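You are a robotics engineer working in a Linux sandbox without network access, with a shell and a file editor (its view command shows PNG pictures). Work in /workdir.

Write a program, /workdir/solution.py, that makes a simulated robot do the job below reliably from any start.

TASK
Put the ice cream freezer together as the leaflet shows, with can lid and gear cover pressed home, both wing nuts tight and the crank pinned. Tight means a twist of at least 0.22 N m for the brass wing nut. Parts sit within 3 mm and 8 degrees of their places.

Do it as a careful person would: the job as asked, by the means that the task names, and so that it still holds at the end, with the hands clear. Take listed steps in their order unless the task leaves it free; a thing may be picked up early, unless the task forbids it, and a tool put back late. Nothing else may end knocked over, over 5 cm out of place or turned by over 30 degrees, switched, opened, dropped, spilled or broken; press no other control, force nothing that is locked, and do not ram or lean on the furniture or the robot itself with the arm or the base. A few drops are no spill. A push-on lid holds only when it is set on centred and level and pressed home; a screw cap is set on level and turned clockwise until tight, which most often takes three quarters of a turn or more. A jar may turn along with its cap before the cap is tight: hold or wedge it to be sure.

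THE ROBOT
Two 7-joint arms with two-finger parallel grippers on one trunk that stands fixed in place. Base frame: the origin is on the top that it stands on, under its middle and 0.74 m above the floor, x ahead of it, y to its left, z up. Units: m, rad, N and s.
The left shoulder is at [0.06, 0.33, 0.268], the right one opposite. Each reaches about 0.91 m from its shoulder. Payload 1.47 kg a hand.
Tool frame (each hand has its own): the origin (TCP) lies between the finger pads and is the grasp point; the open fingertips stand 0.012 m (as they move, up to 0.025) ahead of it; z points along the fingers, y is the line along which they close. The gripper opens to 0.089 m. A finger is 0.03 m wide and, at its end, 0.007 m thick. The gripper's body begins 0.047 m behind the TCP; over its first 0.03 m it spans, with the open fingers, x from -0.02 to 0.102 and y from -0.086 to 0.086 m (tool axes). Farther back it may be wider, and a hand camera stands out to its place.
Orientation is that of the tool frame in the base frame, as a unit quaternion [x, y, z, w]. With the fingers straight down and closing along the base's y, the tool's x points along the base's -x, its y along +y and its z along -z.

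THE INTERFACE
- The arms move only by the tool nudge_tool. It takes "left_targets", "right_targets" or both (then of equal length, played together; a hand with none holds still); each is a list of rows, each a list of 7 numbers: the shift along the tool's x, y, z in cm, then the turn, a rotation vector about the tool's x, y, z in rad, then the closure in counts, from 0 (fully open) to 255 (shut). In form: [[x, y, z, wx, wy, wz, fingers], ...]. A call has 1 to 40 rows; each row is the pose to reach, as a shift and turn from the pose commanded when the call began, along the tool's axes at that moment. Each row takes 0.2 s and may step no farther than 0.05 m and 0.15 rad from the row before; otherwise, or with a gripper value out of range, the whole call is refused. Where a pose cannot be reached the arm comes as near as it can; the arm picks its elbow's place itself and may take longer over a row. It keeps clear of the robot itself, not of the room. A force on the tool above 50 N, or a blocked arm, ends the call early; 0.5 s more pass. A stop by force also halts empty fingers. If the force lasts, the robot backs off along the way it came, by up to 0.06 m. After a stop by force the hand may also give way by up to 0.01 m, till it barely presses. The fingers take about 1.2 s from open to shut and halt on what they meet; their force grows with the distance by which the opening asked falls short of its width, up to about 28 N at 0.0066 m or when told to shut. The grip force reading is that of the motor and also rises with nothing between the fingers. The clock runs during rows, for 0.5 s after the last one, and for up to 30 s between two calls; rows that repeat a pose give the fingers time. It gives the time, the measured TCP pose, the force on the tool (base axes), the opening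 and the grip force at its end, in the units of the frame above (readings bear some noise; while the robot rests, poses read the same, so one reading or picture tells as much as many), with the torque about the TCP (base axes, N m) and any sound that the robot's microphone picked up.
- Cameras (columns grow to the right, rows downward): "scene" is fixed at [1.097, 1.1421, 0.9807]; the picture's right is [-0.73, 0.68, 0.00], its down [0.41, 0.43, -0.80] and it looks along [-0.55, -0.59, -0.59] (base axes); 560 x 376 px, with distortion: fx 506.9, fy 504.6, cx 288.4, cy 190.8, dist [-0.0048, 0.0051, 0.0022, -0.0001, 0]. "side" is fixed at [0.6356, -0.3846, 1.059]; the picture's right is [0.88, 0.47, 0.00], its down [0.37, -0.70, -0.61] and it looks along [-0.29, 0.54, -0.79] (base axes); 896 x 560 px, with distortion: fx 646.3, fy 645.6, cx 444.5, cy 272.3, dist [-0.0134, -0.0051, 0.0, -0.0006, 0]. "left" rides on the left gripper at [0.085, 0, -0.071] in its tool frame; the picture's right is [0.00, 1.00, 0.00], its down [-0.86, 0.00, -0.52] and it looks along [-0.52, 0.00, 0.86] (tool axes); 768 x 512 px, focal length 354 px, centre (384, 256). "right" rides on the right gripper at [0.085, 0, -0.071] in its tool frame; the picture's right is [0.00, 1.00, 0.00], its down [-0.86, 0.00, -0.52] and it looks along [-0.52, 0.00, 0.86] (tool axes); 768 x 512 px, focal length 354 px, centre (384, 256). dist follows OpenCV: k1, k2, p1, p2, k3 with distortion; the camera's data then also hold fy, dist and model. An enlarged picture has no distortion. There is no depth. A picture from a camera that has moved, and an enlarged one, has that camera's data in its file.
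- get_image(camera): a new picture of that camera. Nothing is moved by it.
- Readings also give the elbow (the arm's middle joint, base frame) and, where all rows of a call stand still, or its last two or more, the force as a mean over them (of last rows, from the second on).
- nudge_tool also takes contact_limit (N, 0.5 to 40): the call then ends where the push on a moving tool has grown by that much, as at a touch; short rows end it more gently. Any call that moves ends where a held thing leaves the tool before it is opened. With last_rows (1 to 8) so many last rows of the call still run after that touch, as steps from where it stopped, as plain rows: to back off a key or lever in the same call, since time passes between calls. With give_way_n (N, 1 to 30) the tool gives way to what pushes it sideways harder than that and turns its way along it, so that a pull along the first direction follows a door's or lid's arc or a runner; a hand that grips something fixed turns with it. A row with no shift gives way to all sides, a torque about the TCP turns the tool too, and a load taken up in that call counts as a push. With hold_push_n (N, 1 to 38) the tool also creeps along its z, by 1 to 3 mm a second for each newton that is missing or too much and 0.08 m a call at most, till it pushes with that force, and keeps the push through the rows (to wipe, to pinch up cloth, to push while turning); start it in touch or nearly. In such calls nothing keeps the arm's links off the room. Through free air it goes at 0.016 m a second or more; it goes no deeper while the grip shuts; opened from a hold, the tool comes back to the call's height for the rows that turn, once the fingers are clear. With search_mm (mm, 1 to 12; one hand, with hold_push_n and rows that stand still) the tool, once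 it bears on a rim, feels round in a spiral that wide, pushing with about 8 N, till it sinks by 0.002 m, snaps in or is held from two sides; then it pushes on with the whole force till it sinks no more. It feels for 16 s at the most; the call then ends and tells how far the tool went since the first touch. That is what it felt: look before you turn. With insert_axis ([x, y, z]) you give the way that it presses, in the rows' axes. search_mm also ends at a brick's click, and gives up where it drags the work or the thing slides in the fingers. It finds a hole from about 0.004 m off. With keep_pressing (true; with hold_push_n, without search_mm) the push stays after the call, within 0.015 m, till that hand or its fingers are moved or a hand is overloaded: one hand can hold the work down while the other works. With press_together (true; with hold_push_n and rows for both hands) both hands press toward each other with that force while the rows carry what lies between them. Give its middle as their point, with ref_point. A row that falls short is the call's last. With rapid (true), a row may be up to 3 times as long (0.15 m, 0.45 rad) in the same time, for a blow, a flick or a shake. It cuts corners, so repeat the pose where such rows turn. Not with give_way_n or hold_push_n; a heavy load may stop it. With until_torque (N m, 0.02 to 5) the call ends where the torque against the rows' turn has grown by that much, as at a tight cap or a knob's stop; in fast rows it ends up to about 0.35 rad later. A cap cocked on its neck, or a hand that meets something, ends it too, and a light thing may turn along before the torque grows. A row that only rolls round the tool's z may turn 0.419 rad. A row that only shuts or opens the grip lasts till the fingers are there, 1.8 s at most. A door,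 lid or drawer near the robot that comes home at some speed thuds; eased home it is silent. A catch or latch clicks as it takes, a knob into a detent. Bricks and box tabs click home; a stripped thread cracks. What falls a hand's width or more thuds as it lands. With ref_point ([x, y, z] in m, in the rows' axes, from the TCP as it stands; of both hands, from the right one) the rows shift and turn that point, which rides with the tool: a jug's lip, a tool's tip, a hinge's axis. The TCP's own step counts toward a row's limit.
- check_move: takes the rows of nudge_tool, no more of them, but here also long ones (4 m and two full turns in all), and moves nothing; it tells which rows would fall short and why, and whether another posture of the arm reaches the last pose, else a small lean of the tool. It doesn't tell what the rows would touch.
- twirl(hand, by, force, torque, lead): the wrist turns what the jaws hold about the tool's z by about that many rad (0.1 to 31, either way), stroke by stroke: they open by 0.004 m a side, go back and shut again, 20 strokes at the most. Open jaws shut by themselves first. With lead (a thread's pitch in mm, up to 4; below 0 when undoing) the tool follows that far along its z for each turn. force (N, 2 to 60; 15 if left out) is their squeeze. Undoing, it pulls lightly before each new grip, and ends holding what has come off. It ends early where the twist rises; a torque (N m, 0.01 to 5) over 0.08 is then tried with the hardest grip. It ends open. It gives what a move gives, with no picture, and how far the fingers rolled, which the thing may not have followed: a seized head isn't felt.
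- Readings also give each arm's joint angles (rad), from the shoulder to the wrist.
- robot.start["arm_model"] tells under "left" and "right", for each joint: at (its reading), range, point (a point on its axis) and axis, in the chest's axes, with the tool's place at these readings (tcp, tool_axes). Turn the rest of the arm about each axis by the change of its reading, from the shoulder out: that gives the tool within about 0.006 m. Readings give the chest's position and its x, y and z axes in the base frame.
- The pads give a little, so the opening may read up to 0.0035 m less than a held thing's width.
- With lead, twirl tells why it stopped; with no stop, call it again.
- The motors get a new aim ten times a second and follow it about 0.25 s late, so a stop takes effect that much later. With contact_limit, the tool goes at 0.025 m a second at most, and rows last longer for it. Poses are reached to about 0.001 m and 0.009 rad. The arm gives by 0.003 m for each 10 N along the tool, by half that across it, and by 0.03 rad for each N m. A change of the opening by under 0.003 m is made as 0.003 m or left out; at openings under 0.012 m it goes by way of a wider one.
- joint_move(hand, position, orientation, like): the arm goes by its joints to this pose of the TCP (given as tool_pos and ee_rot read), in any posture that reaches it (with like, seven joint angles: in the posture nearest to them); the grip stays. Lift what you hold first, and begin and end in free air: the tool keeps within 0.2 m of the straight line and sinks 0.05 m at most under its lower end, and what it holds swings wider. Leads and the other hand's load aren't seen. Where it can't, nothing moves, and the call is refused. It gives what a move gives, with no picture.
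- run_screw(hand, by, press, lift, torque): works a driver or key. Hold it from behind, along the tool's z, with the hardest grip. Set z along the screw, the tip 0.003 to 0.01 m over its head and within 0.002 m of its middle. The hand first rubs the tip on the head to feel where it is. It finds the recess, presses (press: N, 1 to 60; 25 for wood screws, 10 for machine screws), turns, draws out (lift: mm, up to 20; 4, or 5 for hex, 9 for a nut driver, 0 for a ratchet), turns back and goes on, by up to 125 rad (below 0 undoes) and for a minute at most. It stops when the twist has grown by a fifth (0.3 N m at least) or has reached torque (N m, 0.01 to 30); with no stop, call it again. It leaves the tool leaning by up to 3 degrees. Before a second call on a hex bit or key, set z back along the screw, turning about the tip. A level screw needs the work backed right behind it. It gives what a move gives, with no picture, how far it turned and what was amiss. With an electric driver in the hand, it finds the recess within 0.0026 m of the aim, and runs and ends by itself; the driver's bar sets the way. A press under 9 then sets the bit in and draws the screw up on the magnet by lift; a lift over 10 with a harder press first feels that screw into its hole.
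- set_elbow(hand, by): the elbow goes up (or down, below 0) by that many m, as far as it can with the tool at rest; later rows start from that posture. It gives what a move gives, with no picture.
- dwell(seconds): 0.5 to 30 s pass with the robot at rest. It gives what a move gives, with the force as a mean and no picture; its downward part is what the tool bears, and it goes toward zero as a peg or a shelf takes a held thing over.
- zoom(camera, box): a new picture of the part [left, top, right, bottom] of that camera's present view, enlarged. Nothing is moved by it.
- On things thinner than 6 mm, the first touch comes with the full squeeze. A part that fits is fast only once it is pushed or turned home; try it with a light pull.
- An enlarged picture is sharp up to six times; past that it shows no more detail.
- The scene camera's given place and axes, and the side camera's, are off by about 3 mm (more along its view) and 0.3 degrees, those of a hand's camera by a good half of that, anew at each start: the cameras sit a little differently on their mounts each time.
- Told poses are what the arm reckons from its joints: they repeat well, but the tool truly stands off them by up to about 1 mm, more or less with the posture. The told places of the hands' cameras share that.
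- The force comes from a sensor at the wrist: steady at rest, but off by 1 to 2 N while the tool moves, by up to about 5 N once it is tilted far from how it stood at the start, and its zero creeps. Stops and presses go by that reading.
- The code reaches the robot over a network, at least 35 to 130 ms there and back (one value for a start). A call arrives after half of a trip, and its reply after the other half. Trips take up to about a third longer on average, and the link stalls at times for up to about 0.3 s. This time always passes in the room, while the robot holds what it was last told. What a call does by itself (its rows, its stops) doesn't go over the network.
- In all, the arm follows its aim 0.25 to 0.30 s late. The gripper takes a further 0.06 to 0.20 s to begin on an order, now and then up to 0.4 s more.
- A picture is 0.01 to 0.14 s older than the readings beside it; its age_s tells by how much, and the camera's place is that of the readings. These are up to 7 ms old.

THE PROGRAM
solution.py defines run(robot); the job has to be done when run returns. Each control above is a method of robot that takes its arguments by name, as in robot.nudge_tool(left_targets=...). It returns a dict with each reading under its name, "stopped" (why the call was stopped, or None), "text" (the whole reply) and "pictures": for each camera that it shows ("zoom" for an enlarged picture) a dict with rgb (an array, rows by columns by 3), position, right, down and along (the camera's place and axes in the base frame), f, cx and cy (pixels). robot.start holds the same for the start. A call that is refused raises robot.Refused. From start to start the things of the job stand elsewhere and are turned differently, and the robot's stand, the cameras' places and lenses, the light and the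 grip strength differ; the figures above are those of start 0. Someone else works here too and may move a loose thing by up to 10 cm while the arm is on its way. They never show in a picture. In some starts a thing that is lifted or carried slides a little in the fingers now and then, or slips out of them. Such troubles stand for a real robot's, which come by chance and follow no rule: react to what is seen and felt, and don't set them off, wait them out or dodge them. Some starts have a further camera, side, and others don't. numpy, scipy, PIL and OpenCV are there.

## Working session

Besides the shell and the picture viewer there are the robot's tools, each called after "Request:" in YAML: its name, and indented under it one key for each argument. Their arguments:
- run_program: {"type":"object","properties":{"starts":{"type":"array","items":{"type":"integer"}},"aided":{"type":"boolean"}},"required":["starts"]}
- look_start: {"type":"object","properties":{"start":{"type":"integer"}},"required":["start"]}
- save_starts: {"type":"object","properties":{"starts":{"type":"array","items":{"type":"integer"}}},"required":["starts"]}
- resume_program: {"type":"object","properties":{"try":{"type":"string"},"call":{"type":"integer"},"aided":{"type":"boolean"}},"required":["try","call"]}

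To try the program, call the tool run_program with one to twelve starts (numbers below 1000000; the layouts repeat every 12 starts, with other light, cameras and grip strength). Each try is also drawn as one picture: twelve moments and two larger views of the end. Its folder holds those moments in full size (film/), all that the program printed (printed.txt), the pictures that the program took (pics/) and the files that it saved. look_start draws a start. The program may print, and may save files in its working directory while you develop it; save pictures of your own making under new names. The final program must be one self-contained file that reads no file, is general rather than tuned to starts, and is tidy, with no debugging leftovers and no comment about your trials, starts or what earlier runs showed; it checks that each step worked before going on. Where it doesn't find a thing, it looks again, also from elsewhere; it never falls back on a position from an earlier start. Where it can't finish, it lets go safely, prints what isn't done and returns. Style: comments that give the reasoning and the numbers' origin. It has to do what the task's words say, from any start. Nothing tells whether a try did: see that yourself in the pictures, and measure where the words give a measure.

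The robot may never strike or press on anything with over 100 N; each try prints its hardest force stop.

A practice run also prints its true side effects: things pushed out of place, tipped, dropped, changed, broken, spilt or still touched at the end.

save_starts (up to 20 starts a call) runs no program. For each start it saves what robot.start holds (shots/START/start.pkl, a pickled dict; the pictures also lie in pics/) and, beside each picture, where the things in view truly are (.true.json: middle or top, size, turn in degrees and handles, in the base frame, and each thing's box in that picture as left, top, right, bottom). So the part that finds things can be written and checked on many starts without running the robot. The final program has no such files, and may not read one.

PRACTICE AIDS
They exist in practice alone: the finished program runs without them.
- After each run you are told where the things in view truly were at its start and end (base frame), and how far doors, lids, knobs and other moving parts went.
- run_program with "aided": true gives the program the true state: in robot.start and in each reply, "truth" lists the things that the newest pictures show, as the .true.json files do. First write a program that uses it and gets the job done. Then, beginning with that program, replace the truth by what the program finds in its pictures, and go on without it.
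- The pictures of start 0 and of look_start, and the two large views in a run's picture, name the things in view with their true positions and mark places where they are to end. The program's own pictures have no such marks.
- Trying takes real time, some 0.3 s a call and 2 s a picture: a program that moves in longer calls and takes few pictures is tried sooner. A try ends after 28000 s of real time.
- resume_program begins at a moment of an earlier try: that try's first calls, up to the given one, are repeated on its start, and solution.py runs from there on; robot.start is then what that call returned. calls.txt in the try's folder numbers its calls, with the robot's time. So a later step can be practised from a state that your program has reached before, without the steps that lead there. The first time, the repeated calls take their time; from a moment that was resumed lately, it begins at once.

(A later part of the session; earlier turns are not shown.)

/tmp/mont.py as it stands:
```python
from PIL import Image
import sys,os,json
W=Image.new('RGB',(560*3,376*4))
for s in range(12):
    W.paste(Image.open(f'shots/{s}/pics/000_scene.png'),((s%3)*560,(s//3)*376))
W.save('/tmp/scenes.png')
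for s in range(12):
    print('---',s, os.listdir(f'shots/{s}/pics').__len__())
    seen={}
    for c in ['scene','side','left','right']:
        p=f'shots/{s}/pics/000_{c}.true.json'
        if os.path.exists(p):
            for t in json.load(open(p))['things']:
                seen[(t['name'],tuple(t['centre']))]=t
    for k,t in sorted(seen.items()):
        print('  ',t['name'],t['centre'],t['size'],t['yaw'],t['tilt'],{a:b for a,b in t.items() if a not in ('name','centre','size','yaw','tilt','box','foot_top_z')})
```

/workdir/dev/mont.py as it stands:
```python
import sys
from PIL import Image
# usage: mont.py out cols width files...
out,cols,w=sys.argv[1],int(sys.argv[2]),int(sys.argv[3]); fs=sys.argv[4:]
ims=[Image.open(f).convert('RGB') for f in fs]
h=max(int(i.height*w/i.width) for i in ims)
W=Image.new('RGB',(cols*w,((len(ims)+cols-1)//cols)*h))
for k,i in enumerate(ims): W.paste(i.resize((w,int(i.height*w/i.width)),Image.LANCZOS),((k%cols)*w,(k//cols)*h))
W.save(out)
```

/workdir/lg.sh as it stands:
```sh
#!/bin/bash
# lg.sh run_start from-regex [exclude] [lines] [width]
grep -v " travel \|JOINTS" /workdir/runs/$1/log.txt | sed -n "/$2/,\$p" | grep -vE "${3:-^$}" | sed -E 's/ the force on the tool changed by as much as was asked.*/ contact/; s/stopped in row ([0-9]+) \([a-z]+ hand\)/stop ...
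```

```bash
cd /workdir && cat src/d_arm.py src/f_parts.py
```

```text
# ---------------------------------------------------------------------------
# The robot's own body
# ---------------------------------------------------------------------------

OPEN = 0.0888                       # the fingers' widest opening
SHOULDER_GAP = .004                 # how near the shoulder may come to a thing: what their places may be off by
# The hand camera's pose in the tool frame, as the robot's description gives it.
MOUNT = move(.085, 0, -.071) @ turn(-EY * 31.13 * DEG) @ turn(EZ * 90 * DEG)

# The links as chains of balls, sized from pictures of the arm: link, first and
# last middle, radius (mm) and count. They hold for the right arm with all joints
# at zero, from the middle of its foot; the left arm is its mirror image.
LINKS = [(0, (0, 0, 25), (0, 0, 25), 68, 1), (0, (0, 0, 70), (0, 0, 220), 49, 6),
         (1, (0, 0, 267), (0, 30, 267), 52, 2),
         (2, (0, 75, 264), (0, 75, 360), 49, 4), (2, (0, 97, 262), (0, 97, 360), 47, 4),
         (2, (0, 45, 380), (0, 0, 385), 50, 2), (2, (0, 0, 430), (0, 0, 430), 46, 1),
         (3, (0, 0, 470), (25, 30, 550), 47, 3), (3, (52, 30, 560), (52, 30, 560), 47, 1),
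         (4, (52, -60, 560), (-25, -50, 600), 47, 3), (4, (-25, -40, 630), (-25, 0, 740), 47, 3),
         (5, (-25, 0, 770), (-25, 35, 903), 44, 4),
         (6, (-25, -15, 903), (-101, 0, 898), 46, 3), (6, (-101, 0, 940), (-70, 0, 935), 42, 2)]

# The trunk: a mast that leans back from a plate on a round foot (x, y, z, radius).
TRUNK = np.array([(0, 0, 15, 52), *((x, 0, 80, 42) for x in (-90, -45, 0, 45)),
                  *((-25 - .233 * h, 0, 100 + h, 28) for h in range(30, 900, 35))]) * MM


def fingertip(width):
    """How far the fingertips stand ahead of the TCP: they swing on links 0.055 m long."""
    return math.sqrt(.055 ** 2 - (width / 2 - .0089) ** 2) - .030


def hand_balls(width):
    """The hand as balls (x, y, z, radius) in the tool frame."""
    half, tip = width / 2 / MM, fingertip(width) / MM
    side = [(x, half + 3.5, tip - z, 3.5) for x in (-12.5, -4, 4, 12.5) for z in (3.5, 11, 19, 27, 35)]
    side += [(0, half + 6, tip - z, 7.5) for z in (19, 29, 39)]
    side += [(0, half + 11, tip - 48, 10), (0, half + 22, tip - 59, 11), (0, 44 + .76 * half, -44 - .55 * half, 10)]
    side += [(x, y, -55, 10) for x in (-15, 15) for y in (14, 43)]
    side += [(0, 28, -74, 28), (0, 22, -105, 33), (0, 16, -135, 39), (-52, 13, -88, 8), (-52, 13, -110, 8)]
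    middle = [(94, 0, -80, 21), (70, 0, -98, 11), (50, 0, -112, 11), (0, 0, -170, 42)]
    return np.array(side + [(x, -y, z, r) for x, y, z, r in side] + middle) * MM


@functools.cache
def hand_shape(width):
    """What of the hand may hide things from its camera, a little oversized."""
    half, tip = width / 2 / MM, fingertip(width) / MM
    side = [box(-16, 16, half - .5, half + 8.5, tip - 42, tip), box(-10, 10, half, half + 14, tip - 45, tip - 11),
            put(prism([(half, tip - 36), (half + 17, tip - 38), (58 + .76 * half, -40 - .55 * half), (8, -60)],
                      -16, 16)[..., [2, 0, 1]])]
    return Shape(*(('hand', put(faces, by=a)) for faces in side for a in (0, 180)),
                 ('hand', box(-27, 27, -55, 55, -100, -44)))


class FingerLines:
    """The four straight pieces of each open finger's outline, for checking the camera's mount."""

    def __init__(self):
        lines = np.array([((-14.05, 44.4, -26), (-14.05, 44.4, 6)), ((-12, 44.4, 10.05), (12, 44.4, 10.05)),
                          ((15, 47, 10.3), (15, 50.5, 10.3)), ((15, 52.15, -6), (15, 52.15, 8))]) * MM
        self.ends = np.concatenate([lines, lines * (1, -1, 1)])
        self.sides = np.tile([EX, -EX], (len(self.ends), 1, 1))
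        self.sharp = np.ones(len(self.ends), bool)
        self.faces = np.zeros((0, 3, 3))
        self.middle, self.radius = MOUNT[:3, 3], 0


class Chain:
    """One arm's kinematics, for many postures at once."""

    def __init__(self, start, side):
        model = start['arm_model'][side]
        chest = move(*start['chest position'])
        chest[:3, :3] = np.array(start['chest axes']).T
        points, axes = apply(chest, model['point']), unit(np.array(model['axis']) @ chest[:3, :3].T)
        tool = move(*apply(chest, model['tcp']))
        tool[:3, :3] = Rotation.from_matrix(chest[:3, :3] @ np.array(model['tool_axes']).T).as_matrix()
        for i, angle in enumerate(model['at']):         # turn every joint back to zero
            back = displaced(np.eye(4), np.r_[0, 0, 0, -angle * axes[i]], points[i])
            points[i + 1:], axes[i + 1:] = apply(back, points[i + 1:]), axes[i + 1:] @ back[:3, :3].T
            tool = back @ tool
        self.points, self.axes, self.tool = points, axes, tool
        self.low, self.high = np.array(model['range']).T
        self.cross = np.cross(np.eye(3), axes[:, None])
        self.mirror = np.sign(axes[0, 2])
        self.foot = points[0] * (1, 1, 0)
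        balls = [(k, np.add(a, share * np.subtract(b, a)) * (1, self.mirror, 1) * MM + self.foot, r * MM)
                 for k, a, b, r, n in LINKS for share in np.linspace(0, 1, n)]
        self.link, self.middles, self.radii = (np.array(x) for x in zip(*balls))

    def frames(self, Q):
        """How each of the eight links is moved from the zero posture."""
        step = np.tile(np.eye(4), (len(Q), 7, 1, 1))
        step[..., :3, :3] += (np.sin(Q)[..., None, None] * self.cross
                              + (1 - np.cos(Q))[..., None, None] * (self.cross @ self.cross))
        step[..., :3, 3] = self.points - (step[..., :3, :3] @ self.points[..., None])[..., 0]
        out = np.tile(np.eye(4), (len(Q), 8, 1, 1))
        for i in range(7):
            out[:, i + 1] = out[:, i] @ step[:, i]
        return out

    def pose(self, q):
        return self.frames(q[None])[0, 7] @ self.tool

    def balls(self, Q):
        """The middles of the links' balls, and the tool's poses."""
        F = self.frames(Q)
        links = F[:, self.link]
        return np.einsum('nkij,kj->nki', links[..., :3, :3], self.middles) + links[..., :3, 3], F[:, 7] @ self.tool

    def solve(self, T, Q, rounds):
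        """Postures near Q that reach T, by the least joint motion as the robot does it, and which ones do."""
        for k in range(rounds + 1):
            F = self.frames(Q)
            tool = F[:, 7] @ self.tool
            spin = Rotation.from_matrix(T[:3, :3] @ tool[:, :3, :3].transpose(0, 2, 1)).as_rotvec()
            miss = np.c_[T[:3, 3] - tool[:, :3, 3], .2 * spin]
            size = norm(miss)
            if k == rounds or size.max() < 5e-5:
                return Q, size < 3e-4
            axes = np.einsum('nkij,kj->nki', F[:, :7, :3, :3], self.axes)
            points = np.einsum('nkij,kj->nki', F[:, :7, :3, :3], self.points) + F[:, :7, :3, 3]
            J = np.concatenate([np.cross(axes, tool[:, None, :3, 3] - points), .2 * axes], 2)
            damping = (1e-5 + .002 * size + .05 * size ** 2)[:, None, None] * np.eye(6)
            step = (J @ np.linalg.solve(J.transpose(0, 2, 1) @ J + damping, miss[..., None]))[..., 0]
            step *= np.minimum(1, .5 / (np.abs(step).max(1, keepdims=True) + 1e-9))
            Q = np.clip(Q + step, self.low + .06, self.high - .06)

    def seeds(self, T):
        """Elbow-up postures that point roughly at T, with the shoulder and wrist turned in several ways."""
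        toward = self.mirror * heading(T[:3, 3] - .2 * T[:3, 2] - self.foot)
        Q = np.array([(toward + swing, lean, -twist * swing, 1.8, roll, bend, 0)
                      for swing in (-1.5, -1.1, -.7, -.35, 0, .35, .7, 1.1, 1.5)
                      for lean, twist, roll, bend in ((-.25, .8, 0, 1.5), (.5, 1.3, 0, 1.5), (-.25, .8, 1.3, 1.3),
                                                      (-.25, .8, -1.3, 1.3), (-.25, .8, 0, 0))])
        Q = np.clip(Q, self.low + .1, self.high - .1)
        have = (self.frames(Q)[:, 7] @ self.tool)[:, :3, :3].transpose(0, 2, 1) @ T[:3, :3]
        roll = np.arctan2(have[:, 1, 0] - have[:, 0, 1], have[:, 0, 0] + have[:, 1, 1])
        Q[:, 6] = roll * np.sign(self.axes[6] @ self.tool[:3, 2])
        other = Q[np.abs(Q[:, 6]) > 2.2]
        other[:, 6] -= 2 * math.pi * np.sign(other[:, 6])
        return np.clip(np.concatenate([Q, other]), self.low + .1, self.high - .1)


class Room:
    """What one arm has to keep clear of: things, the railing, the trunk and the other arm in a given posture."""

    def __init__(self, arm, things, other_joints):
        self.chain, self.walls = arm.chain, arm.job.walls
        self.tree = cKDTree(np.concatenate([apply(T, shape.cloud()[0]) for shape, T in things] + [[-9 * EZ]]),
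                            balanced_tree=False)
        other = arm.other.chain
        middles, tool = other.balls(other_joints[None])
        far = hand_balls(OPEN)
        far = far[far[:, 3] > .007]
        self.bodies = np.r_[TRUNK, np.c_[middles[0], other.radii], np.c_[apply(tool[0], far[:, :3]), far[:, 3] + .015]]
        self.hand = far
        # The shoulder's bulge cannot dodge a thing, so the first joint cannot pass the angles at which it meets one.
        angles, bulge = np.arange(self.chain.low[0], self.chain.high[0], .04), self.chain.link == 2
        middles = self.chain.balls(np.outer(angles, np.eye(7)[0]))[0][:, bulge]
        self.barred = angles[self._near(middles, self.chain.radii[bulge]).min(1) < SHOULDER_GAP]

    def holding(self, width, shape=None, hold=None):
        """The same room for the hand at an opening, and with a shape at the pose hold in it."""
        room = copy.copy(self)
        room.hand = hand_balls(width)
        if shape is not None:
            points = shape.cloud()[0]
            points = points[np.unique(np.round(points / (shape.radius / 7)), axis=0, return_index=True)[1]]
            room.hand = np.r_[room.hand, np.c_[apply(hold, points), np.zeros(len(points))]]
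        return room

    @staticmethod
    def height(balls, tool):
        """How high the lowest of the balls is over the table, with the tool at a pose."""
        return (apply(tool, balls[:, :3])[:, 2] - balls[:, 3]).min()

    def _near(self, middles, radii):
        return self.tree.query(middles, distance_upper_bound=radii.max() + .04)[0] - radii

    def hand_gap(self, tools, table=0.0):
        """The least distance from the hand and its load to the things and to the height table."""
        tools, radii = np.asarray(tools), self.hand[:, 3]
        middles = self.hand[:, :3] @ tools[:, :3, :3].transpose(0, 2, 1) + tools[:, None, :3, 3]
        gaps = np.minimum(self._near(middles, radii), middles[..., 2] - radii - table)
        return np.minimum(gaps.min(1), .04)

    def arm_gap(self, Q, margin=0.0):
        """The least spare distance of the links from everything, and of the hand from the robot, less a margin."""
        chain = self.chain
        middles, tools = chain.balls(Q)
        link, radii = chain.link, chain.radii
        hand = self.hand[:, :3] @ tools[:, :3, :3].transpose(0, 2, 1) + tools[:, None, :3, 3]

        def apart(a, ra, b, rb):
            square = (a ** 2).sum(-1)[..., None] + (b ** 2).sum(-1)[..., None, :] - 2 * a @ np.swapaxes(b, -1, -2)
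            return (np.sqrt(np.maximum(square, 0)) - ra[:, None] - rb).min((1, 2))

        moving, outer, inner = link >= 2, link >= 5, link <= 2
        # The shoulder link's shape is known best, so it needs the least allowance, and no margin.
        allowance = np.where(link[moving] == 2, SHOULDER_GAP - margin, .012)
        gaps = [(self._near(middles[:, moving], radii[moving]) - allowance).min(1),
                (middles[:, outer, 2] - radii[outer]).min(1) - .02,
                apart(middles[:, moving], radii[moving], self.bodies[:, :3], self.bodies[:, 3]) - .025,
                apart(hand, self.hand[:, 3], self.bodies[:, :3], self.bodies[:, 3]) - .028,
                apart(middles[:, outer], radii[outer], middles[:, inner], radii[inner]) - .015,
                apart(hand, self.hand[:, 3], middles[:, link <= 4], radii[link <= 4]) - .012]
        # The railing round the table is 0.39 m high, and its posts are higher.
        beyond = np.concatenate([middles[:, moving], hand], 1)
        size = np.r_[radii[moving], self.hand[:, 3]]
        for normal, offset in self.walls:
            gaps.append((beyond @ normal - offset - size + np.clip(beyond[..., 2] - size - .41, 0, .06)).min(1))
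        # Within 0.2 m of its back stand boxes and the like, up to 0.26 m high; the elbow stays above them.
        elbow, (normal, offset) = (link == 3) | (link == 4), self.walls[0]
        gaps.append((np.maximum(middles[:, elbow] @ normal - offset - .2, middles[:, elbow, 2] - .26) - radii[elbow]).min(1))
        return np.minimum(np.min(gaps, 0) - margin, .04)

    def postures(self, poses, now, start=None):
        """The best posture from which the tool can go straight through poses: (cost, first, last) or None."""
        chain = self.chain
        # Stretched out, the arm holds the point 0.25 m behind the TCP 0.72 m from its shoulder.
        if any(norm(apply(T, -.25 * EZ) - chain.points[1]) > .72 for T in poses):
            return None
        Q = np.r_[chain.seeds(poses[0]), now[None]] if start is None else start[None]
        Q, good = chain.solve(poses[0], Q, 25)
        if (np.abs(now[0] - self.barred) > .04).all():
            good &= ((Q[:, :1] - self.barred) * (now[0] - self.barred) > 0).all(1)
        Q = Q[good]
        Q = Q[np.unique(np.round(Q / .12).astype(int), axis=0, return_index=True)[1]]
        first, cost = Q, np.zeros(len(Q))
        for T in poses[:1] + line(poses, .05, .4):
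            if not len(Q):
                return None
            before = Q
            Q, good = chain.solve(T, Q, 6)
            gap = self.arm_gap(Q)
            spare = np.minimum(Q - chain.low, chain.high - Q).min(1)
            good &= (gap > 0) & (spare > .09) & (Q[:, 3] > .3) & (np.abs(Q - before).max(1) < .6)
            # Dear are a tight fit, a joint near its end, and an elbow that is stretched, folded or far to the side.
            here = (3 * np.clip(1 - gap / .03, 0, 1) ** 2 + 4 * np.clip(1 - spare / .45, 0, 1) ** 2
                    + 4 * np.clip(.8 - Q[:, 3], 0, 1) + 15 * np.clip(Q[:, 3] - 2.7, 0, 1)
                    + 2 * np.abs(np.sin(Q[:, 1]) * Q[:, 2]) + .15 * np.abs(Q[:, 4]))
            Q, first, cost = Q[good], first[good], np.maximum(cost, here)[good]
        if not len(Q):
            return None
        # With the upper arm upright the robot cannot tell the first joint's share from the third's.
        cost = cost + .25 * np.abs(first - now).max(1) + .15 * np.abs(first - now).sum(1) + (np.abs(first[:, 1]) < .05)
        k = cost.argmin()
        return cost[k], first[k], Q[k]

    def route(self, a, b):
        """Postures from a to b with free straight ways between them (two growing trees), or None."""
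        chain, rng = self.chain, np.random.default_rng(0)
        ends = np.array([a, b])
        arm_ends, hand_ends = self.arm_gap(ends, .004), self.hand_gap(chain.balls(ends)[1])

        def free(p, q):
            """The share of the way from p to q that is free."""
            share = np.linspace(0, 1, int(np.abs(q - p) @ (.7, .7, .5, .5, .3, .3, .2) / .02) + 2)
            Q = p + share[:, None] * (q - p)
            # Close to its ends a way need not be freer than they are.
            off = norm(Q[:, None] - ends)
            bad = ((self.arm_gap(Q, .004) < np.minimum(0, (arm_ends - .001 + .02 * off).min(1)))
                   | (self.hand_gap(chain.balls(Q)[1]) < np.minimum(.025, (hand_ends - .002 + .04 * off).min(1))))
            return share[max(bad.argmax() - 2, 0)] if bad.any() else 1

        if free(a, b) == 1:
            return [a, b]
        trees = [[[a]], [[b]]]
        for tree in trees:                  # going straight up first is most often the way out
            for _ in range(4):
                last = tree[-1][-1]
                Q, good = chain.solve(move(z=.06) @ chain.pose(last), last[None], 10)
                if good[0] and free(last, Q[0]) == 1:
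                    tree.append(tree[-1] + [Q[0]])

        def grow(tree, goal):
            branch = min(tree, key=lambda way: norm(way[-1] - goal))
            share = free(branch[-1], goal)
            if share > 0:
                tree.append(branch + [branch[-1] + share * (goal - branch[-1])])
            return share

        pairs = sorted(((p, q) for p in trees[0] for q in trees[1]), key=lambda pair: len(pair[0]) + len(pair[1]))
        way = next((p + q[::-1] for p, q in pairs if free(p[-1], q[-1]) == 1), None)
        for k in range(0 if way else 500):
            goal = trees[0][rng.integers(len(trees[0]))][-1], trees[1][rng.integers(len(trees[1]))][-1]
            goal = goal[0] + rng.random(7) * (goal[1] - goal[0]) + rng.normal(size=7) * (.15 + k / 800)
            goal = np.clip(goal, chain.low + .1, chain.high - .1)
            if grow(trees[k % 2], goal) > 0 and grow(trees[1 - k % 2], trees[k % 2][-1][-1]) == 1:
                way = trees[0][-1] + trees[1][-1][-2::-1]
                break
        if way is None:
            return None
        short = [0]
        while short[-1] < len(way) - 1:
            short.append(next(k for k in range(len(way) - 1, short[-1], -1)
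                              if k == short[-1] + 1 or free(way[short[-1]], way[k]) == 1))
        return [way[k] for k in short]


# ---------------------------------------------------------------------------
# How each part rests, how it may be held and where it belongs
# ---------------------------------------------------------------------------

def pointing(yaw, lean=0.0):
    """Fingers down, the camera on the side that yaw points to; lean swings the hand to that side."""
    return turn(EZ * yaw) @ turn(EY * lean) @ turn(EX * math.pi)


def at(x=0, y=0, z=0, about=EZ, by=0):
    """A pose from mm and degrees."""
    return move(x * MM, y * MM, z * MM) @ turn(about * by * DEG)


def turns(count):
    return [at(by=360 * k / count) for k in range(count)]


def lowest(name, T):
    """The height of a thing's lowest point at the pose T."""
    return apply(T, SHAPES[name].corners)[:, 2].min()


def proof(name):
    """The quality from which a fit is believed. Right ones reach 0.5 to 0.9, but wood stands out less on the table."""
    return .32 if name in ('tub', 'dasher') else .41


def resting(name, *poses):
    """The poses, each lowered onto the table."""
    return [move(z=-lowest(name, T)) @ T for T in poses]


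def tipped(name, *angles):
    """Rests of a round part with its axis so many degrees off upright and its x side up."""
    return resting(name, *(at(about=EY, by=-angle) for angle in angles))


def perches(name, level):
    """Poses of a part on something uneven at that height: each of its rests, and for a long part also aslant."""
    middle = SHAPES[name].middle
    slants = (0, -.25, .25, -.5, .5, -.8, .8) if name == 'dasher' else (0,)
    return [displaced(T, np.r_[level * EZ, slant * EY], apply(T, middle)) for T in PARTS[name].rests for slant in slants]


@dataclass(eq=False)
class Grip:
    pose: np.ndarray                # of the tool, in the part's frame
    width: float                    # of the part between the fingers
    spare: float                    # how much wider they open to take it
    final: bool                     # whether it can be fitted like this
    cost: float


def grips(point, yaw, leans, width, reach=0, shift=0, spare=16, final=False, cost=0.0):
    """Grips on point (a pose) from above, leaning toward yaw, with the camera on either side.

    The fingertips pass the point by reach, and their middle line passes it shift to the side (mm).
    """
    slide = move(shift * MM, 0, reach * MM - fingertip(width * MM))
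    return [Grip(point @ pointing(yaw * DEG, lean * DEG) @ slide @ roll, width * MM, spare * MM, final, cost)
            for lean in leans for roll in turns(2)]


def cornered(point, yaw, leans, width, depth, **more):
    """Leaning grips on something low: the lowest corner of the 30 mm wide pads lies depth under the point."""
    return [grip for lean in leans for grip in grips(point, yaw, [lean], width, depth * math.cos(lean * DEG),
                                                     depth * math.sin(lean * DEG) - 15 * np.sign(lean), **more)]


def hub(floor, width):
    """Grips on an upright round part, down to floor: straight to fit it, leaning to fetch it from a tight spot."""
    return (grips(at(z=floor), 0, [0], width, final=True)[:1]
            + cornered(at(z=floor + 7), 0, [25, 50], width, 7, cost=.5))


@dataclass
class Part:
    rests: list                     # poses in which it lies still on the table
    twins: list                     # turns that leave it as it is
    grips: list
    base: str = None                # the thing that it is fitted to
    seats: list = None              # where it may end, in the frame of that thing
    way_in: np.ndarray = None       # from its seat back to where it is clear of the others
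    entry: float = None             # how far before its seat it has to be in line
    marks: list = None              # groups of points on the base to aim by, one picture each
    threaded: bool = False          # whether it has to find the dasher's shaft first
    slack: float = .002             # how far short of its seat a light push may leave it
    rights: float = 0.0             # from what tilt (degrees) it safely falls back on its foot


def anyhow(x, y, z):
    """A seat in which the part may be turned any way."""
    return [at(x, y, z) @ T for T in turns(12)]


def circle(x, y, z, radius):
    return np.array([(at(x, y, z) @ T @ at(radius))[:3, 3] for T in turns(8)])


def stud(x):
    return np.r_[circle(x, 0, 220, 6), circle(x, 0, 211, 12)]


def nut(x):
    """It is turned by its hub, and stood up by its wing tips.

    It lies on the side of its hub, where it may roll until a wing touches, or on both wings.
    """
    sides = [at(about=EX, by=90), at(about=EX, by=119)]
    hands = grips(at(z=2.5), 0, [0], 18, final=True)[:1] + cornered(at(z=8), 0, [30], 18, 5.5, cost=.5)
    for side, depth in zip(sides, (8.5, 4.9)):
        hands += grips(at(z=17) @ inv(side), -90, [0], 47.5, depth, 6, spare=12)
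        hands += cornered(at(z=15.5) @ inv(side), -90, [70, 62], 47.5, depth, spare=12)
        hands += cornered(at(z=17) @ inv(side), -90, [25, -25, -60], 47.5, depth, spare=12, cost=.5)
    rests = UPRIGHT + resting('nut', *sides, sides[0] @ at(by=-17), sides[0] @ at(by=17))
    return Part(rests, turns(2), hands, 'tub', anyhow(x, 0, 209.7), .03 * EZ, .0097, [stud(x)], slack=.012, rights=28)


def lying_nut(name, T):
    return name in NUTS and abs(T[2, 2]) < .7 and lowest(name, T) < .004


def unrolled(name, T):
    """The pose from which grips on a thing at T are reckoned: on a nut that has rolled, the jaws stay level."""
    return T @ turn(EZ * -math.atan(T[2, 0] / T[2, 1])) if lying_nut(name, T) else T


RIM = .19               # the height of the tub's rim
TIGHT = .31             # N m: the 0.22 that are asked for, and what the reading may be off by
WINGS_CLEAR = .056      # the opening at which the fingers pass round a nut's wings
PRESSED, NUTS = ('lid', 'cover'), ('nut 1', 'nut 2')
UPRIGHT = [at()]
ROUND = turns(12)
HANDLE = at(0, 48, -80, EX, -90)
STUDS, CAN_RIM, HOUSING = [stud(-106), stud(106)], [circle(0, 0, 156, 48)], [circle(0, 0, 33, 30)]
SHAFT_END = circle(0, 0, 206, 6)
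SQUARE = [np.r_[circle(0, 127, 27, 9), circle(0, 112, 33, 9)]]
PARTS = {
    'tub': Part(UPRIGHT, [at()], [grip for yaw in (45, 67.5, 112.5, 135, 225, 247.5, 270, 292.5, 315)
                                  for grip in grips(at(by=yaw - 90) @ at(0, 87, 170, EX, -4), 0, [0], 10.5, spare=24)]),
    # The can is wider than the jaws open, so it is taken by its wall, or lying by a chord over its axis.
    'can': Part(tipped('can', 0, 90), ROUND, grips(at(0, 45.3, 132), 0, [0], 5.5, spare=20, final=True)
                + grips(at(0, 45.3, 140), 0, [-20, 20], 5.5, 8, spare=20, cost=1)
                + grips(at(z=72), 0, [90], 87.4, -20, spare=1.4, cost=3),
                'tub', anyhow(0, 0, 24), .205 * EZ, .18, STUDS),
    # The dasher is fitted by its shaft, with its blades in the camera's view, and shifted on the table by two of
    # its blades. The more the shaft runs across the pads, the less it swings between them.
    'dasher': Part(resting('dasher', at(about=EY, by=90) @ at(by=45)), turns(4),
                   [grips(at(z=184), 45, [lean], 8.5, 12, spare=20, final=True, cost=cost)[0]
                    for lean, cost in ((35, 5), (46, 1), (56, 0), (66, .5))]
                   + grips(at(z=85), 45, [65, 90, 115], 63.2, -12),
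                   'can', anyhow(0, 0, 4), .21 * EZ, .151, CAN_RIM),
    'lid': Part(UPRIGHT, ROUND, hub(14, 28), 'can', anyhow(0, 0, 146), .09 * EZ, .064, CAN_RIM, True, .005),
    # The frame weighs 4 N, with its middle 23 mm toward the tube. It would swing in a grip on the round housing,
    # and does on the tube unless the pads touch that over their whole width, which they do up to a lean of 12 degrees.
    'frame': Part(UPRIGHT, [at()], grips(at(0, 46, 12.5), 90, [0], 21.6, spare=8, final=True)
                  + grips(at(0, 46, 15), 90, [12], 21.6, spare=8, final=True, cost=2.5)
                  + [grip for x in (-47, 47) for grip in grips(at(x, 0, 1.5), 0, [0], 25.8, spare=12, final=True, cost=5)],
                  'tub', [at(z=200)], .06 * EZ, .034, STUDS, True),
    'nut 1': nut(-106),
    'nut 2': nut(106),
    # Only the thin first 11 mm of the fingers fit into the housing beside the gear's hub.
    # Gear and cover lie on rim and hub when they have fallen over, and are then taken across the rim.
    'gear': Part(tipped('gear', 0, 122), ROUND, hub(17.5, 20)[:1] + hub(8.5, 20)[1:] + grips(at(z=3), 0, [85, 105, 123], 45.2, 5),
                 'frame', anyhow(0, 0, 10), .05 * EZ, .024, HOUSING, True, rights=50),
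    'cover': Part(tipped('cover', 0, 138), ROUND, hub(19.5, 16.5) + grips(at(z=10), 0, [95, 115, 135], 60.2, 5),
                  'frame', anyhow(0, 0, 26), .03 * EZ, .006, HOUSING, slack=.003, rights=50),
    # The crank is stood up by its handle, so that its hub can then be taken by the sides. It is shifted by its arm.
    'crank': Part(resting('crank', at(about=EX, by=84.8), *(at(about=EY, by=87.5 * side) @ at(by=3 * side) for side in (1, -1))),
                  [at()], grips(at(), 90, [65], 23.7, 1, -3, final=True) + grips(at(), 90, [45], 23.7, -1, -4, final=True, cost=.5)
                  + [grip for yaw in (0, 180) for lean, reach, shift in ((45, 4, 6), (65, 4, 2), (90, 9, 0))
                     for grip in grips(HANDLE, yaw, [lean], 23, reach, shift)]
                  + [grip for side in (90, -90) for grip in cornered(at(0, 2.4, -42, EY, side), 0, [0, -30, 30], 6.6, 8)],
                  'frame', [at(0, 109, 20.3)], .052 * EY, .036, SQUARE),
    # The fingertips have to stay above the crank's hub, 6 mm over the shaft. A pin that has
    # fallen over is hard to stand up again, so it is then fitted in the grip that takes it up.
    'pin': Part(tipped('pin', 0, 86), ROUND, grips(at(z=30.5), 0, [0], 12.2, final=True)[:1]
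                + cornered(at(z=35), 0, [22, 45], 12.2, 6, final=True, cost=1)
                + cornered(at(0, 0, 35, EY, 90), 180, [60, 48], 12.2, 4.8, final=True, cost=2)
                + cornered(at(0, 0, 31, EY, 90), 180, [0, -30], 12.2, 4.8),
                'frame', anyhow(0, 126.6, 4.2), .04 * EZ, .0221, SQUARE, slack=.004),
}
ORDER = [name for name in PARTS if name != 'tub']
PARTS['leaflet'], PARTS['block'] = Part(UPRIGHT, [at()], []), Part(UPRIGHT, turns(4), [])

# The order of the search, large things first so that they can be masked, and the least score
# of each: some two thirds of what it scores in plain view, and more than other things reach.
LEAST = {'tub': 1, 'can': 1.4, 'leaflet': .8, 'frame': 1.1, 'lid': 1.3, 'dasher': .85, 'crank': 1.1,
         'cover': 1.2, 'gear': 1.15, 'nut 1': .65, 'nut 2': .65, 'pin': .45, 'block': 1.45}
```

```bash
cd /workdir && ./lg.sh 041_start79 "== nut 1\|nut 1" "" 50 200; ls runs/041_start79 | head -40
```

```text
 detect nut 1 13 [array([450., 208., 9.]), array([450., 206., 9.])] 3.3s
 detect nut 2 13 [array([430., 260., 9.]), array([430., 261., 8.])] 3.2s
 detect pin 13 [array([474., 331., 20.])] 1.4s
 detect block 13 [array([383., 570., 14.]), array([385., 571., 14.])] 0.7s
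TUBMOVE [5. -30. 0.] 10 deg 2.7s
21 t=37.5 jaws r [436.3 122.8 472.3] F [-0.8 0.6 0.] Mz -0.06 w=34.8 
 fit#3 locate tub n=1 q=[0.26] d= [-0.12 1.96 -0.29] r= [-0.07 -0.01 0.92]
PRINT the tub is not where it was; trying again
26 t=45.7 jaws r [349.3 241.2 349.9] F [-0.8 0.2 0.1] Mz -0.03 w=88.9 
 fit#4 examine tub n=2 q=[0.3 0.27] d= [0.12 1.24 -0.15] r= [-0.11 0.43 1.3]
 detect tub 2 (0,) [array([273., 250., 109.]), array([272., 251., 109.])] 0.6s
 fit#5 examine tub n=2 q=[0.28 0.2] d= [1.53 0. 0.12] r= [0.16 -0.72 0.07]
 detect tub 3 (0,) [array([273., 250., 109.]), array([273., 250., 109.])] 0.8s
 fit#6 examine tub n=2 q=[0.24 0.28] d= [1.6 -0.98 -0.03] r= [-0.14 -0.54 -0.38]
 detect tub 3 (0,) [array([270., 251., 109.]), array([270., 251., 110.])] 0.8s
 fit#7 examine tub n=2 q=[0.66 0.52] d= [0.25 -0.04 -0.19] r= [-0.35 0.09 -0.02]
60 t=92.5 jaws r [327.2 -329.8 356.4] F [-0.8 0.5 0.6] Mz 0. w=34.8 
 fit#8 locate tub n=1 q=[0.2] d= [0.23 -3.98 -0.22] r= [-0.11 0.08 1.15]
PRINT the tub is not where it was; trying again
68 t=106.2 jaws r [371.5 208.3 336.2] F [-0.4 0.2 0.] Mz -0.02 w=88.4 
 fit#9 examine tub n=2 q=[0.27 0.28] d= [0.91 -1.52 -0.11] r= [0.25 0.37 0.22]
 detect tub 2 (0,) [array([272., 252., 109.]), array([273., 251., 109.])] 0.7s
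 fit#10 examine tub n=2 q=[0.29 0.26] d= [2.48 -0.91 -0.29] r= [0.13 -0.61 -0.59]
 detect tub 3 (0,) [array([273., 251., 109.]), array([273., 251., 109.])] 0.9s
 fit#11 examine tub n=2 q=[0.25 0.22] d= [0.57 -1.73 -0.13] r= [0.06 -0.17 -0.43]
 detect tub 3 (0,) [array([270., 250., 110.]), array([270., 250., 110.])] 0.9s
 fit#12 examine tub n=2 q=[0.6 0.67] d= [-0.2 0.01 -0.27] r= [0.01 0.01 -0.12]
102 t=150.5 jaws r [328. -329.7 356.9] F [-0.7 0.3 0.2] Mz 0. w=34.1 
 fit#13 locate tub n=1 q=[0.27] d= [1.82 -3.42 -0.24] r= [-0.3 -0.19 1.25]
PRINT the tub is not where it was; trying again
110 t=164.8 jaws r [371.7 226.2 339.4] F [-0.8 0.4 0.] Mz -0.05 w=88.9 
 fit#14 examine tub n=2 q=[0.31 0.22] d= [1.73 -0.69 -0.09] r= [0.22 0.43 0.82]
 detect tub 2 (0,) [array([271., 252., 109.]), array([272., 252., 109.])] 0.6s
 fit#15 examine tub n=2 q=[0.26 0.3] d= [-0.82 -1.95 -0.06] r= [0.34 0.39 0.25]
 detect tub 3 (0,) [array([274., 251., 110.]), array([274., 251., 110.])] 0.8s
 fit#16 examine tub n=2 q=[0.28 0.25] d= [-1.5 -1.98 -0.07] r= [-0.01 0.4 -0.28]
 detect tub 3 (0,) [array([271., 250., 110.]), array([271., 250., 110.])] 0.8s
 fit#17 examine tub n=2 q=[0.61 0.61] d= [-0.75 0.17 -0.6] r= [0.12 0.17 0.04]
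TABLE 0.00 [-0.23 -0.45 -0.52 -0.94]
 detect can 15 [array([167., 66., 77.])] 1.0s
 detect leaflet 15 [array([-15., 694., 134.]), array([-28., 517., 133.])] 1.3s
 detect frame 15 [array([267., 450., 16.])] 0.7s
 detect lid 15 [array([235., -88., 14.])] 0.7s
 detect dasher 15 [array([379., 34., 31.]), array([366., 93., 31.])] 1.2s
 detect crank 15 [array([402., 500., 13.])] 3.1s
 detect cover 15 [array([295., 646., 17.])] 1.6s
 detect gear 15 [array([176., 639., 13.])] 1.7s
 detect nut 1 15 [array([449., 207., 9.]), array([449., 207., 9.])] 3.2s
 detect nut 2 15 [array([429., 260., 9.]), array([426., 259., 9.])] 3.2s
 detect pin 15 [array([474., 338., 20.])] 1.4s
calls.txt
ck_0148_can.pkl
ck_0157_can.pkl
ck_0200_dasher.pkl
ck_0236_lid.pkl
ck_0279_frame.pkl
ck_0316_nut1.pkl
ck_0329_nut1.pkl
ck_0352_nut1.pkl
ck_0375_nut1.pkl
ck_0398_nut1.pkl
ck_0421_nut1.pkl
ck_0444_nut1.pkl
ck_0467_nut1.pkl
ck_0490_nut1.pkl
ck_0513_nut1.pkl
ck_0536_nut1.pkl
ck_0559_nut1.pkl
ck_0583_nut1.pkl
ck_0606_nut1.pkl
ck_0630_nut1.pkl
ck_0653_nut1.pkl
ck_0678_nut1.pkl
ck_0701_nut1.pkl
ck_0724_nut1.pkl
ck_0747_nut1.pkl
ck_0770_nut1.pkl
ck_0793_nut1.pkl
ck_0816_nut1.pkl
ck_0840_nut1.pkl
ck_survey.pkl
det119_tub.pkl
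det127_tub.pkl
det137_tub.pkl
det162_can.pkl
det168_can.pkl
det334_nut 1.pkl
det340_nut 1.pkl
det357_nut 1.pkl
det35_tub.pkl
```

View /workdir/runs/041_start79/film.png

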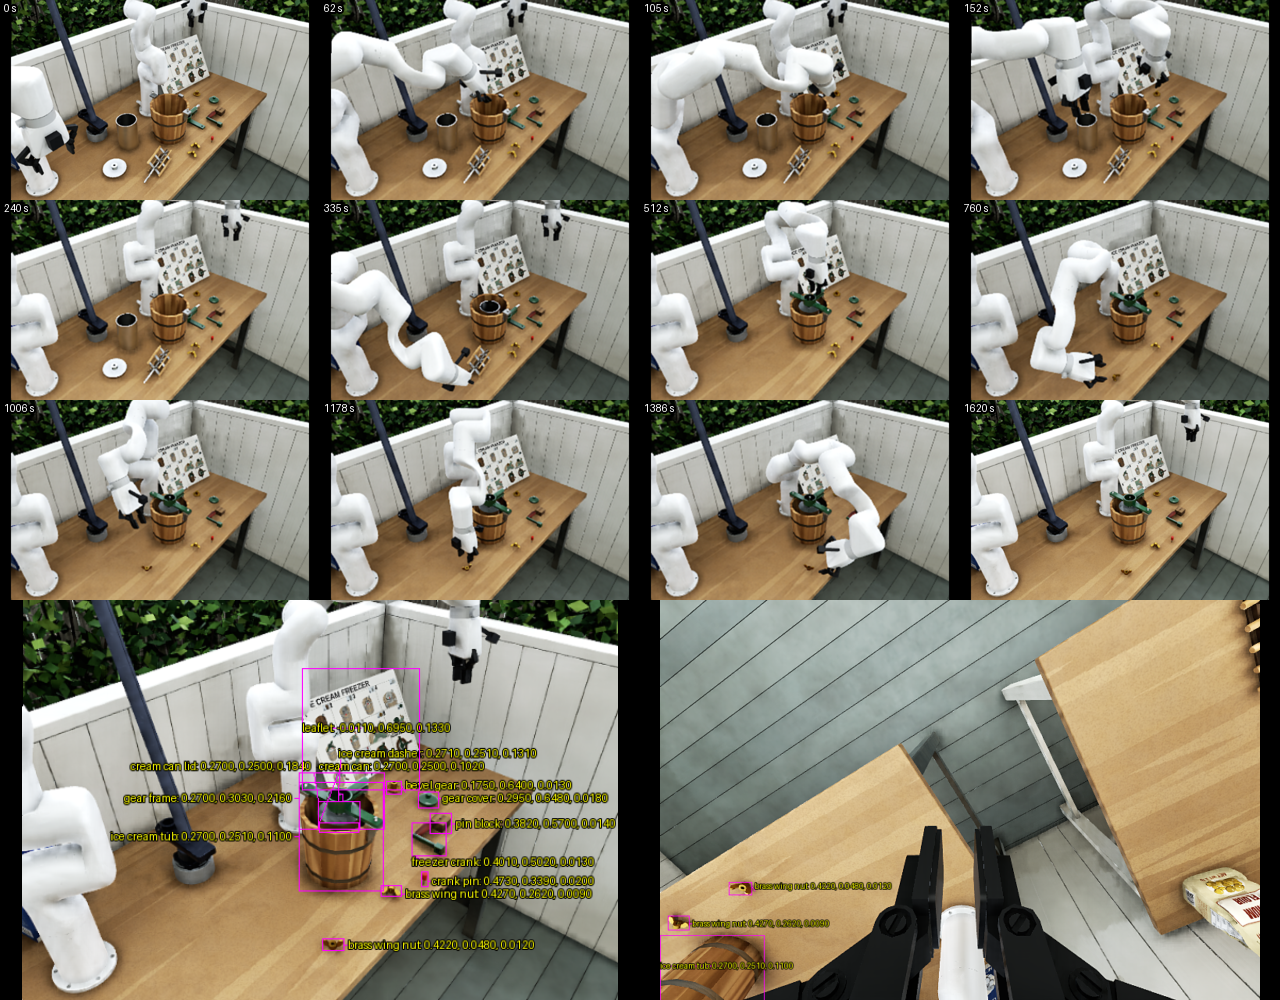

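```bash
cd /workdir && ls runs/041_start79 | grep -v "^ck_\|^det" | head -20; ls runs/041_start79/pics | head -50; cat dev/trace.py
```

```text
calls.txt
f001.pkl
f001_fingers.jpg
f002.pkl
f002_fingers.jpg
f003.pkl
f003_tub.jpg
f004.pkl
f004_tub.jpg
f005.pkl
f005_tub.jpg
f006.pkl
f006_tub.jpg
f007.pkl
f007_tub.jpg
f008.pkl
f008_tub.jpg
f009.pkl
f009_tub.jpg
f010.pkl
000_left.json
000_left.png
000_right.json
000_right.png
000_scene.json
000_scene.png
000_side.json
000_side.png
001_zoom.json
001_zoom.png
002_zoom.json
002_zoom.png
003_zoom.json
003_zoom.png
004_zoom.json
004_zoom.png
005_zoom.json
005_zoom.png
006_zoom.json
006_zoom.png
007_zoom.json
007_zoom.png
008_zoom.json
008_zoom.png
009_zoom.json
009_zoom.png
010_zoom.json
010_zoom.png
011_zoom.json
011_zoom.png
012_zoom.json
012_zoom.png
013_left.json
013_left.png
014_right.json
014_right.png
016_right.json
016_right.png
019_right.json
019_right.png
021_right.json
021_right.png
026_zoom.json
026_zoom.png
031_zoom.json
031_zoom.png
035_zoom.json
035_zoom.png
037_right.json
037_right.png
# development only: log of calls and fits, overlays, checkpoints
LOG=open('log.txt','w') if __name__!='offline' else None
class Dev: calls=0; fits=0; job=None; t0=time.time()
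def log(*a):
    s=' '.join(f'{x:.4g}' if isinstance(x,float) else str(x) for x in a)
    if LOG: LOG.write(s+'\n'); LOG.flush()
    else: print(s)
def overlay(shape,T,view,guess=None):
    im=np.ascontiguousarray(view.rgb[...,::-1]).copy()
    for P,c in((guess,(255,0,255)),(T,(0,255,0))):
        if P is None: continue
        for u,v in view.project(apply(P,outline(shape,P,view,250)[0])): cv2.circle(im,(int(round(u*16)),int(round(v*16))),14,c,-1,cv2.LINE_AA,4)
    return im
_fit=fit
def fit(shape,guess,views,spread,**k):
    T,q=_fit(shape,guess,views,spread,**k)
    name=next((n for n,s in SHAPES.items() if s is shape),'fingers').split()[0]
    piv=k.get('pivot'); piv=shape.middle if piv is None else piv; ax=k.get('axes',np.eye(3))
    f=sys._getframe(1)
    while f.f_code.co_name in('measure','refine','<genexpr>'): f=f.f_back
    who=f.f_code.co_name
    if sys._getframe(1).f_code.co_name=='candidates': return T,q
    Dev.fits+=1
    log(f'  fit#{Dev.fits} {who} {name} n={len(views)} q={q.round(2)} d=',((apply(T,piv)-apply(guess,piv))@ax*1e3).round(2),'r=',(rotvec(T@inv(guess))@ax/DEG).round(2))
    if LOG and views:
        ims=[overlay(shape,T,v) for v in views]; h=max(i.shape[0] for i in ims); ims=[cv2.resize(i,(768,512)) for i in ims]+[np.zeros((512,768,3),np.uint8)]*(len(ims)%2 if len(ims)>1 else 0)
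        cv2.imwrite(f'f{Dev.fits:03d}_{name}.jpg',ims[0] if len(ims)==1 else np.vstack([np.hstack(ims[i:i+2]) for i in range(0,len(ims),2)]))
        pickle.dump(dict(name=name,who=who,guess=guess,T=T,q=q,spread=spread,k=k,views=[pack(v) for v in views]),open(f'f{Dev.fits:03d}.pkl','wb'))
    return T,q
import sys
_call=Job.call
def call(self,name,**a):
    Dev.job=self
    try: r=_call(self,name,**a)
    except Trouble as e: log('REFUSED',name,e,a if name!='nudge_tool' else ''); raise
    Dev.calls+=1
    if name not in('zoom','get_image','check_move','dwell'):
        side=a.get('hand') or('left' if 'left_targets' in a else 'right'); f=sys._getframe(1)
        while f.f_code.co_name in('play','glide','swing','_carry','<genexpr>'): f=f.f_back
        extra=[l for l in r['text'].split('\n') if l and not l.startswith(('time_s','left_','right_','chest','hardest','stops so','truth','left joints','right joints'))]
        opts={k:v for k,v in a.items() if k not in('left_targets','right_targets','position','orientation','like','hand')}
        log(f'{Dev.calls} t={r["time_s"]:.1f} {f.f_code.co_name} {side[0]}',(np.array(r[side+'_tool_pos'])*1e3).round(1),'F',np.array(r[side+'_wrist_force']).round(1),'M',np.array(r[side+'_ft_torque']).round(3),f'w={r[side+"_width"]*1e3:.1f}',opts or '',' | '.join(extra)[:330])
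        if name=='joint_move' and np.abs(np.array(r[side+'_joint angles'])-a['like']).max()>.1: log('   JOINTS',np.array(r[side+'_joint angles']),'asked',np.array(a['like']))
    return r
Job.call=call
def checkpoint(job,tag):
    if not LOG: return
    st={k:v for k,v in job.robot.start.items()}
    pickle.dump(dict(calls=Dev.calls,start=st,state={k:v for k,v in job.state.items() if k!='pictures'},job={k:(v if k!='failures' else [(a.side,T) for a,T in v]) for k,v in job.__dict__.items() if k not in('robot','state','arms','left','right')},
        arms=[{k:(v if k!='grip' or v is None else v.__dict__) for k,v in a.__dict__.items() if k not in('job','other','chain')} for a in job.arms]),open(f'ck_{tag.replace(" ","")}.pkl','wb'))
class Proxy:
    def __init__(s,robot,start): s._r=robot; s.start=start
    def __getattr__(s,n): return getattr(s._r,n)
def restore(robot,blob):
    import base64,zlib
    ck=pickle.loads(zlib.decompress(base64.b64decode(blob)))
    for p in ck['start']['pictures'].values(): p['rgb']=np.zeros(p['rgb'],np.uint8)
    job=Job(Proxy(robot,ck['start'])); job.__dict__.update(ck['job']); job.state=robot.start; Dev.calls=ck['calls']
    if 'wall' in ck['job']: job.note_table(true_table(6 if ck['job']['ahead'][1]<-.72 else 9 if ck['job']['ahead'][1]<-.3 else 1 if 'block' in job.places and job.places['block'][0,3]<.35 else 0))
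    if job.home is None: job.home=job.stand=job.places['tub']
    job.failures=[(getattr(job,a),T) for a,T in job.failures]
    for a,d in zip(job.arms,ck['arms']):
        a.__dict__.update(d)
        if d.get('grip'): a.grip=Grip(**d['grip'])
    return job
_candidates=Job.candidates
def candidates(self,name,views,*a,**k):
    t=time.process_time(); r=_candidates(self,name,views,*a,**k)
    log('  detect',name,len(views),k or '',a[2:] or '',[(apply(T,SHAPES[name].middle)*1e3).round(0) for T in r[:2]],'%.1fs'%(time.process_time()-t))
    if LOG and (a or k): pickle.dump(dict(name=name,views=[pack(v) for v in views],box=a,k=k,places=dict(self.places)),open(f'det{Dev.calls}_{name[:5].strip()}.pkl','wb'))
    return r
Job.candidates=candidates
def _detect(job,name,views):
    for T in _candidates(job,name,views): job.note(name,T); return True
def peek(arm,tag,*a):
    cv2.imwrite(f'p_{tag}.jpg',arm.picture(*a).rgb[...,::-1])

_insert=Job.insert
def insert(self,arm,seat,way,lean):
    r=_insert(self,arm,seat,way,lean); log('SHORT',arm.held,r*1e3,'lean',(lean*1e3).round(1)); return r
Job.insert=insert
_install=Job.install
def install(self,name):
    log('#### INSTALL',name); _install(self,name); b=PARTS[name].base
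    T=inv(self.places[b])@self.places[name]; log('RESULT',name,'in',b,(T[:3,3]*1e3).round(1),(rotvec(T)/DEG).round(1),'t=%.0f wall %.0f cpu %.0f mem %d'%(self.state['time_s'],time.time()-Dev.t0,time.process_time(),__import__('resource').getrusage(0).ru_maxrss>>10))
Job.install=install
_plan=Planner.plan
def plan(self):
    t=time.process_time(); r=_plan(self)
    if r is None: log('PLAN',self.name,'NONE','%.1fs'%(time.process_time()-t)); return r
    c,take,stop=r; log('PLAN',self.name,'cost %.1f'%c,take.arm.side,'grip',self.part.grips.index(take.grip),'stop',stop is not None and (stop[:3,3]*1e3).round(),'%.1fs'%(time.process_time()-t)); return r
Planner.plan=plan
_survey=Job.survey
def survey(self):
    _survey(self); log('SURVEY lost',list(self.lost),'t=%.0f'%self.state['time_s']); checkpoint(self,'survey')
Job.survey=survey
_advance=Job.advance
def advance(self,name):
    if not any(a.held for a in self.arms): checkpoint(self,f'{Dev.calls:04d}_{name}')
    return _advance(self,name)
Job.advance=advance
_tub_move=Job.tub_move
def tub_move(self):
    t=time.process_time(); T=_tub_move(self); old=self.places['tub']; log('TUBMOVE',((T[:3,3]-old[:3,3])*1e3).round(),'%.0f deg'%(rotvec(T@inv(old))[2]/DEG),'%.1fs'%(time.process_time()-t)); return T
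Job.tub_move=tub_move
def print(*a,**k):
    import builtins; builtins.print(*a,**k)
    if LOG: log('PRINT',*a)
_note_table=Job.note_table
def note_table(self,table):
    _note_table(self,table); log('TABLE %.2f'%(heading(table[0,:3])/DEG),table[:,3].round(2))
Job.note_table=note_table
def true_table(n):
    yaw,*o={1:(0,-.27,-.4,-.47,-1.),6:(-45,-.27,-.4,-.48,-1.),9:(-45,-.32,-.24,-.42,-1.15)}.get(n%12,(0,-.22,-.45,-.52,-.95))
    return np.c_[[(turn(EZ*yaw*DEG)@T)[:3,0] for T in turns(4)],o]
```

```bash
cd /workdir && timeout 60 python3 dev/mont.py /tmp/m.png 2 1400 runs/041_start79/f003_tub.jpg runs/041_start79/f008_tub.jpg runs/041_start79/f004_tub.jpg runs/041_start79/f007_tub.jpg; head -22 runs/041_start79/log.txt | cut -c1-180; grep -h "locate tub" runs/04*/log.txt runs/039*/log.txt | awk '{print $5}' | tr '\n' ' '
```

```text
  fit#1 calibrate fingers n=2 q=[0.8  0.87] d= [ 1.04 -1.67 -0.47] r= [ 0.01  0.   -0.02]
  fit#2 calibrate fingers n=2 q=[0.9  0.81] d= [-0.61  0.04  0.95] r= [ 0.   -0.05 -0.13]
15 t=3.7 travel r [ 411.9 -182.3  439.5] F [-0.5  0.6  0. ] M [-0.08 -0.06  0.01] w=88.9  
17 t=6.4 travel r [258.9  59.  440.1] F [0.1 0.6 0.1] M [-0.06  0.    0.07] w=88.9  
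19 t=9.7 travel r [436.1 122.9 472.5] F [-0.7  0.5  0.1] M [-0.07 -0.08 -0.05] w=88.9  
TABLE 0.00 [-0.23 -0.45 -0.52 -0.94]
  detect tub 13   [array([272., 249., 109.]), array([272., 248., 110.])] 1.2s
  detect can 13   [array([167.,  66.,  77.])] 1.2s
  detect leaflet 13   [array([-10., 691., 132.])] 1.8s
  detect frame 13   [array([268., 450.,  16.])] 0.7s
  detect lid 13   [array([235., -88.,  14.])] 0.7s
  detect dasher 13   [array([379.,  34.,  31.]), array([366.,  93.,  31.])] 1.3s
  detect crank 13   [array([403., 496.,  12.])] 3.2s
  detect cover 13   [array([295., 646.,  17.])] 1.5s
  detect gear 13   [array([177., 639.,  13.])] 1.6s
  detect nut 1 13   [array([450., 208.,   9.]), array([450., 206.,   9.])] 3.3s
  detect nut 2 13   [array([430., 260.,   9.]), array([430., 261.,   8.])] 3.2s
  detect pin 13   [array([474., 331.,  20.])] 1.4s
  detect block 13   [array([383., 570.,  14.]), array([385., 571.,  14.])] 0.7s
TUBMOVE [  5. -30.   0.] 10 deg 2.7s
21 t=37.5 jaws r [436.3 122.8 472.3] F [-0.8  0.6  0. ] M [-0.07 -0.09 -0.06] w=34.8  
22 t=39.6 travel r [337.2 179.1 263.5] F [-0.7  0.4  0.2] M [-0.05 -0.1  -0.01] w=34.8  
q=[0.26] q=[0.2] q=[0.27] q=[0.65] q=[0.62] q=[0.69] q=[0.71] q=[0.6] q=[0.69] q=[0.64] q=[0.59] q=[0.64] q=[0.64] q=[0.6] q=[0.65] q=[0.63] q=[0.6] q=[0.65] q=[0.61] q=[0.6] q=[0.7] q=[0.61] q=[0.59] q=[0.66] q=[0.6] q=[0.56] q=[0.58] q=[0.66] q=[0.52] q=[0.66] q=[0.66] q=[0.68] q=[0.65] q=[0.62] q=[0.55] q=[0.66] q=[0.61] q=[0.62] q=[0.63] q=[0.65] q=[0.62] q=[0.66] q=[0.65] q=[0.62] q=[0.68] q=[0.67] q=[0.73] q=[0.67] q=[0.69] q=[0.55] q=[0.72] q=[0.62] q=[0.58] q=[0.62] 
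```

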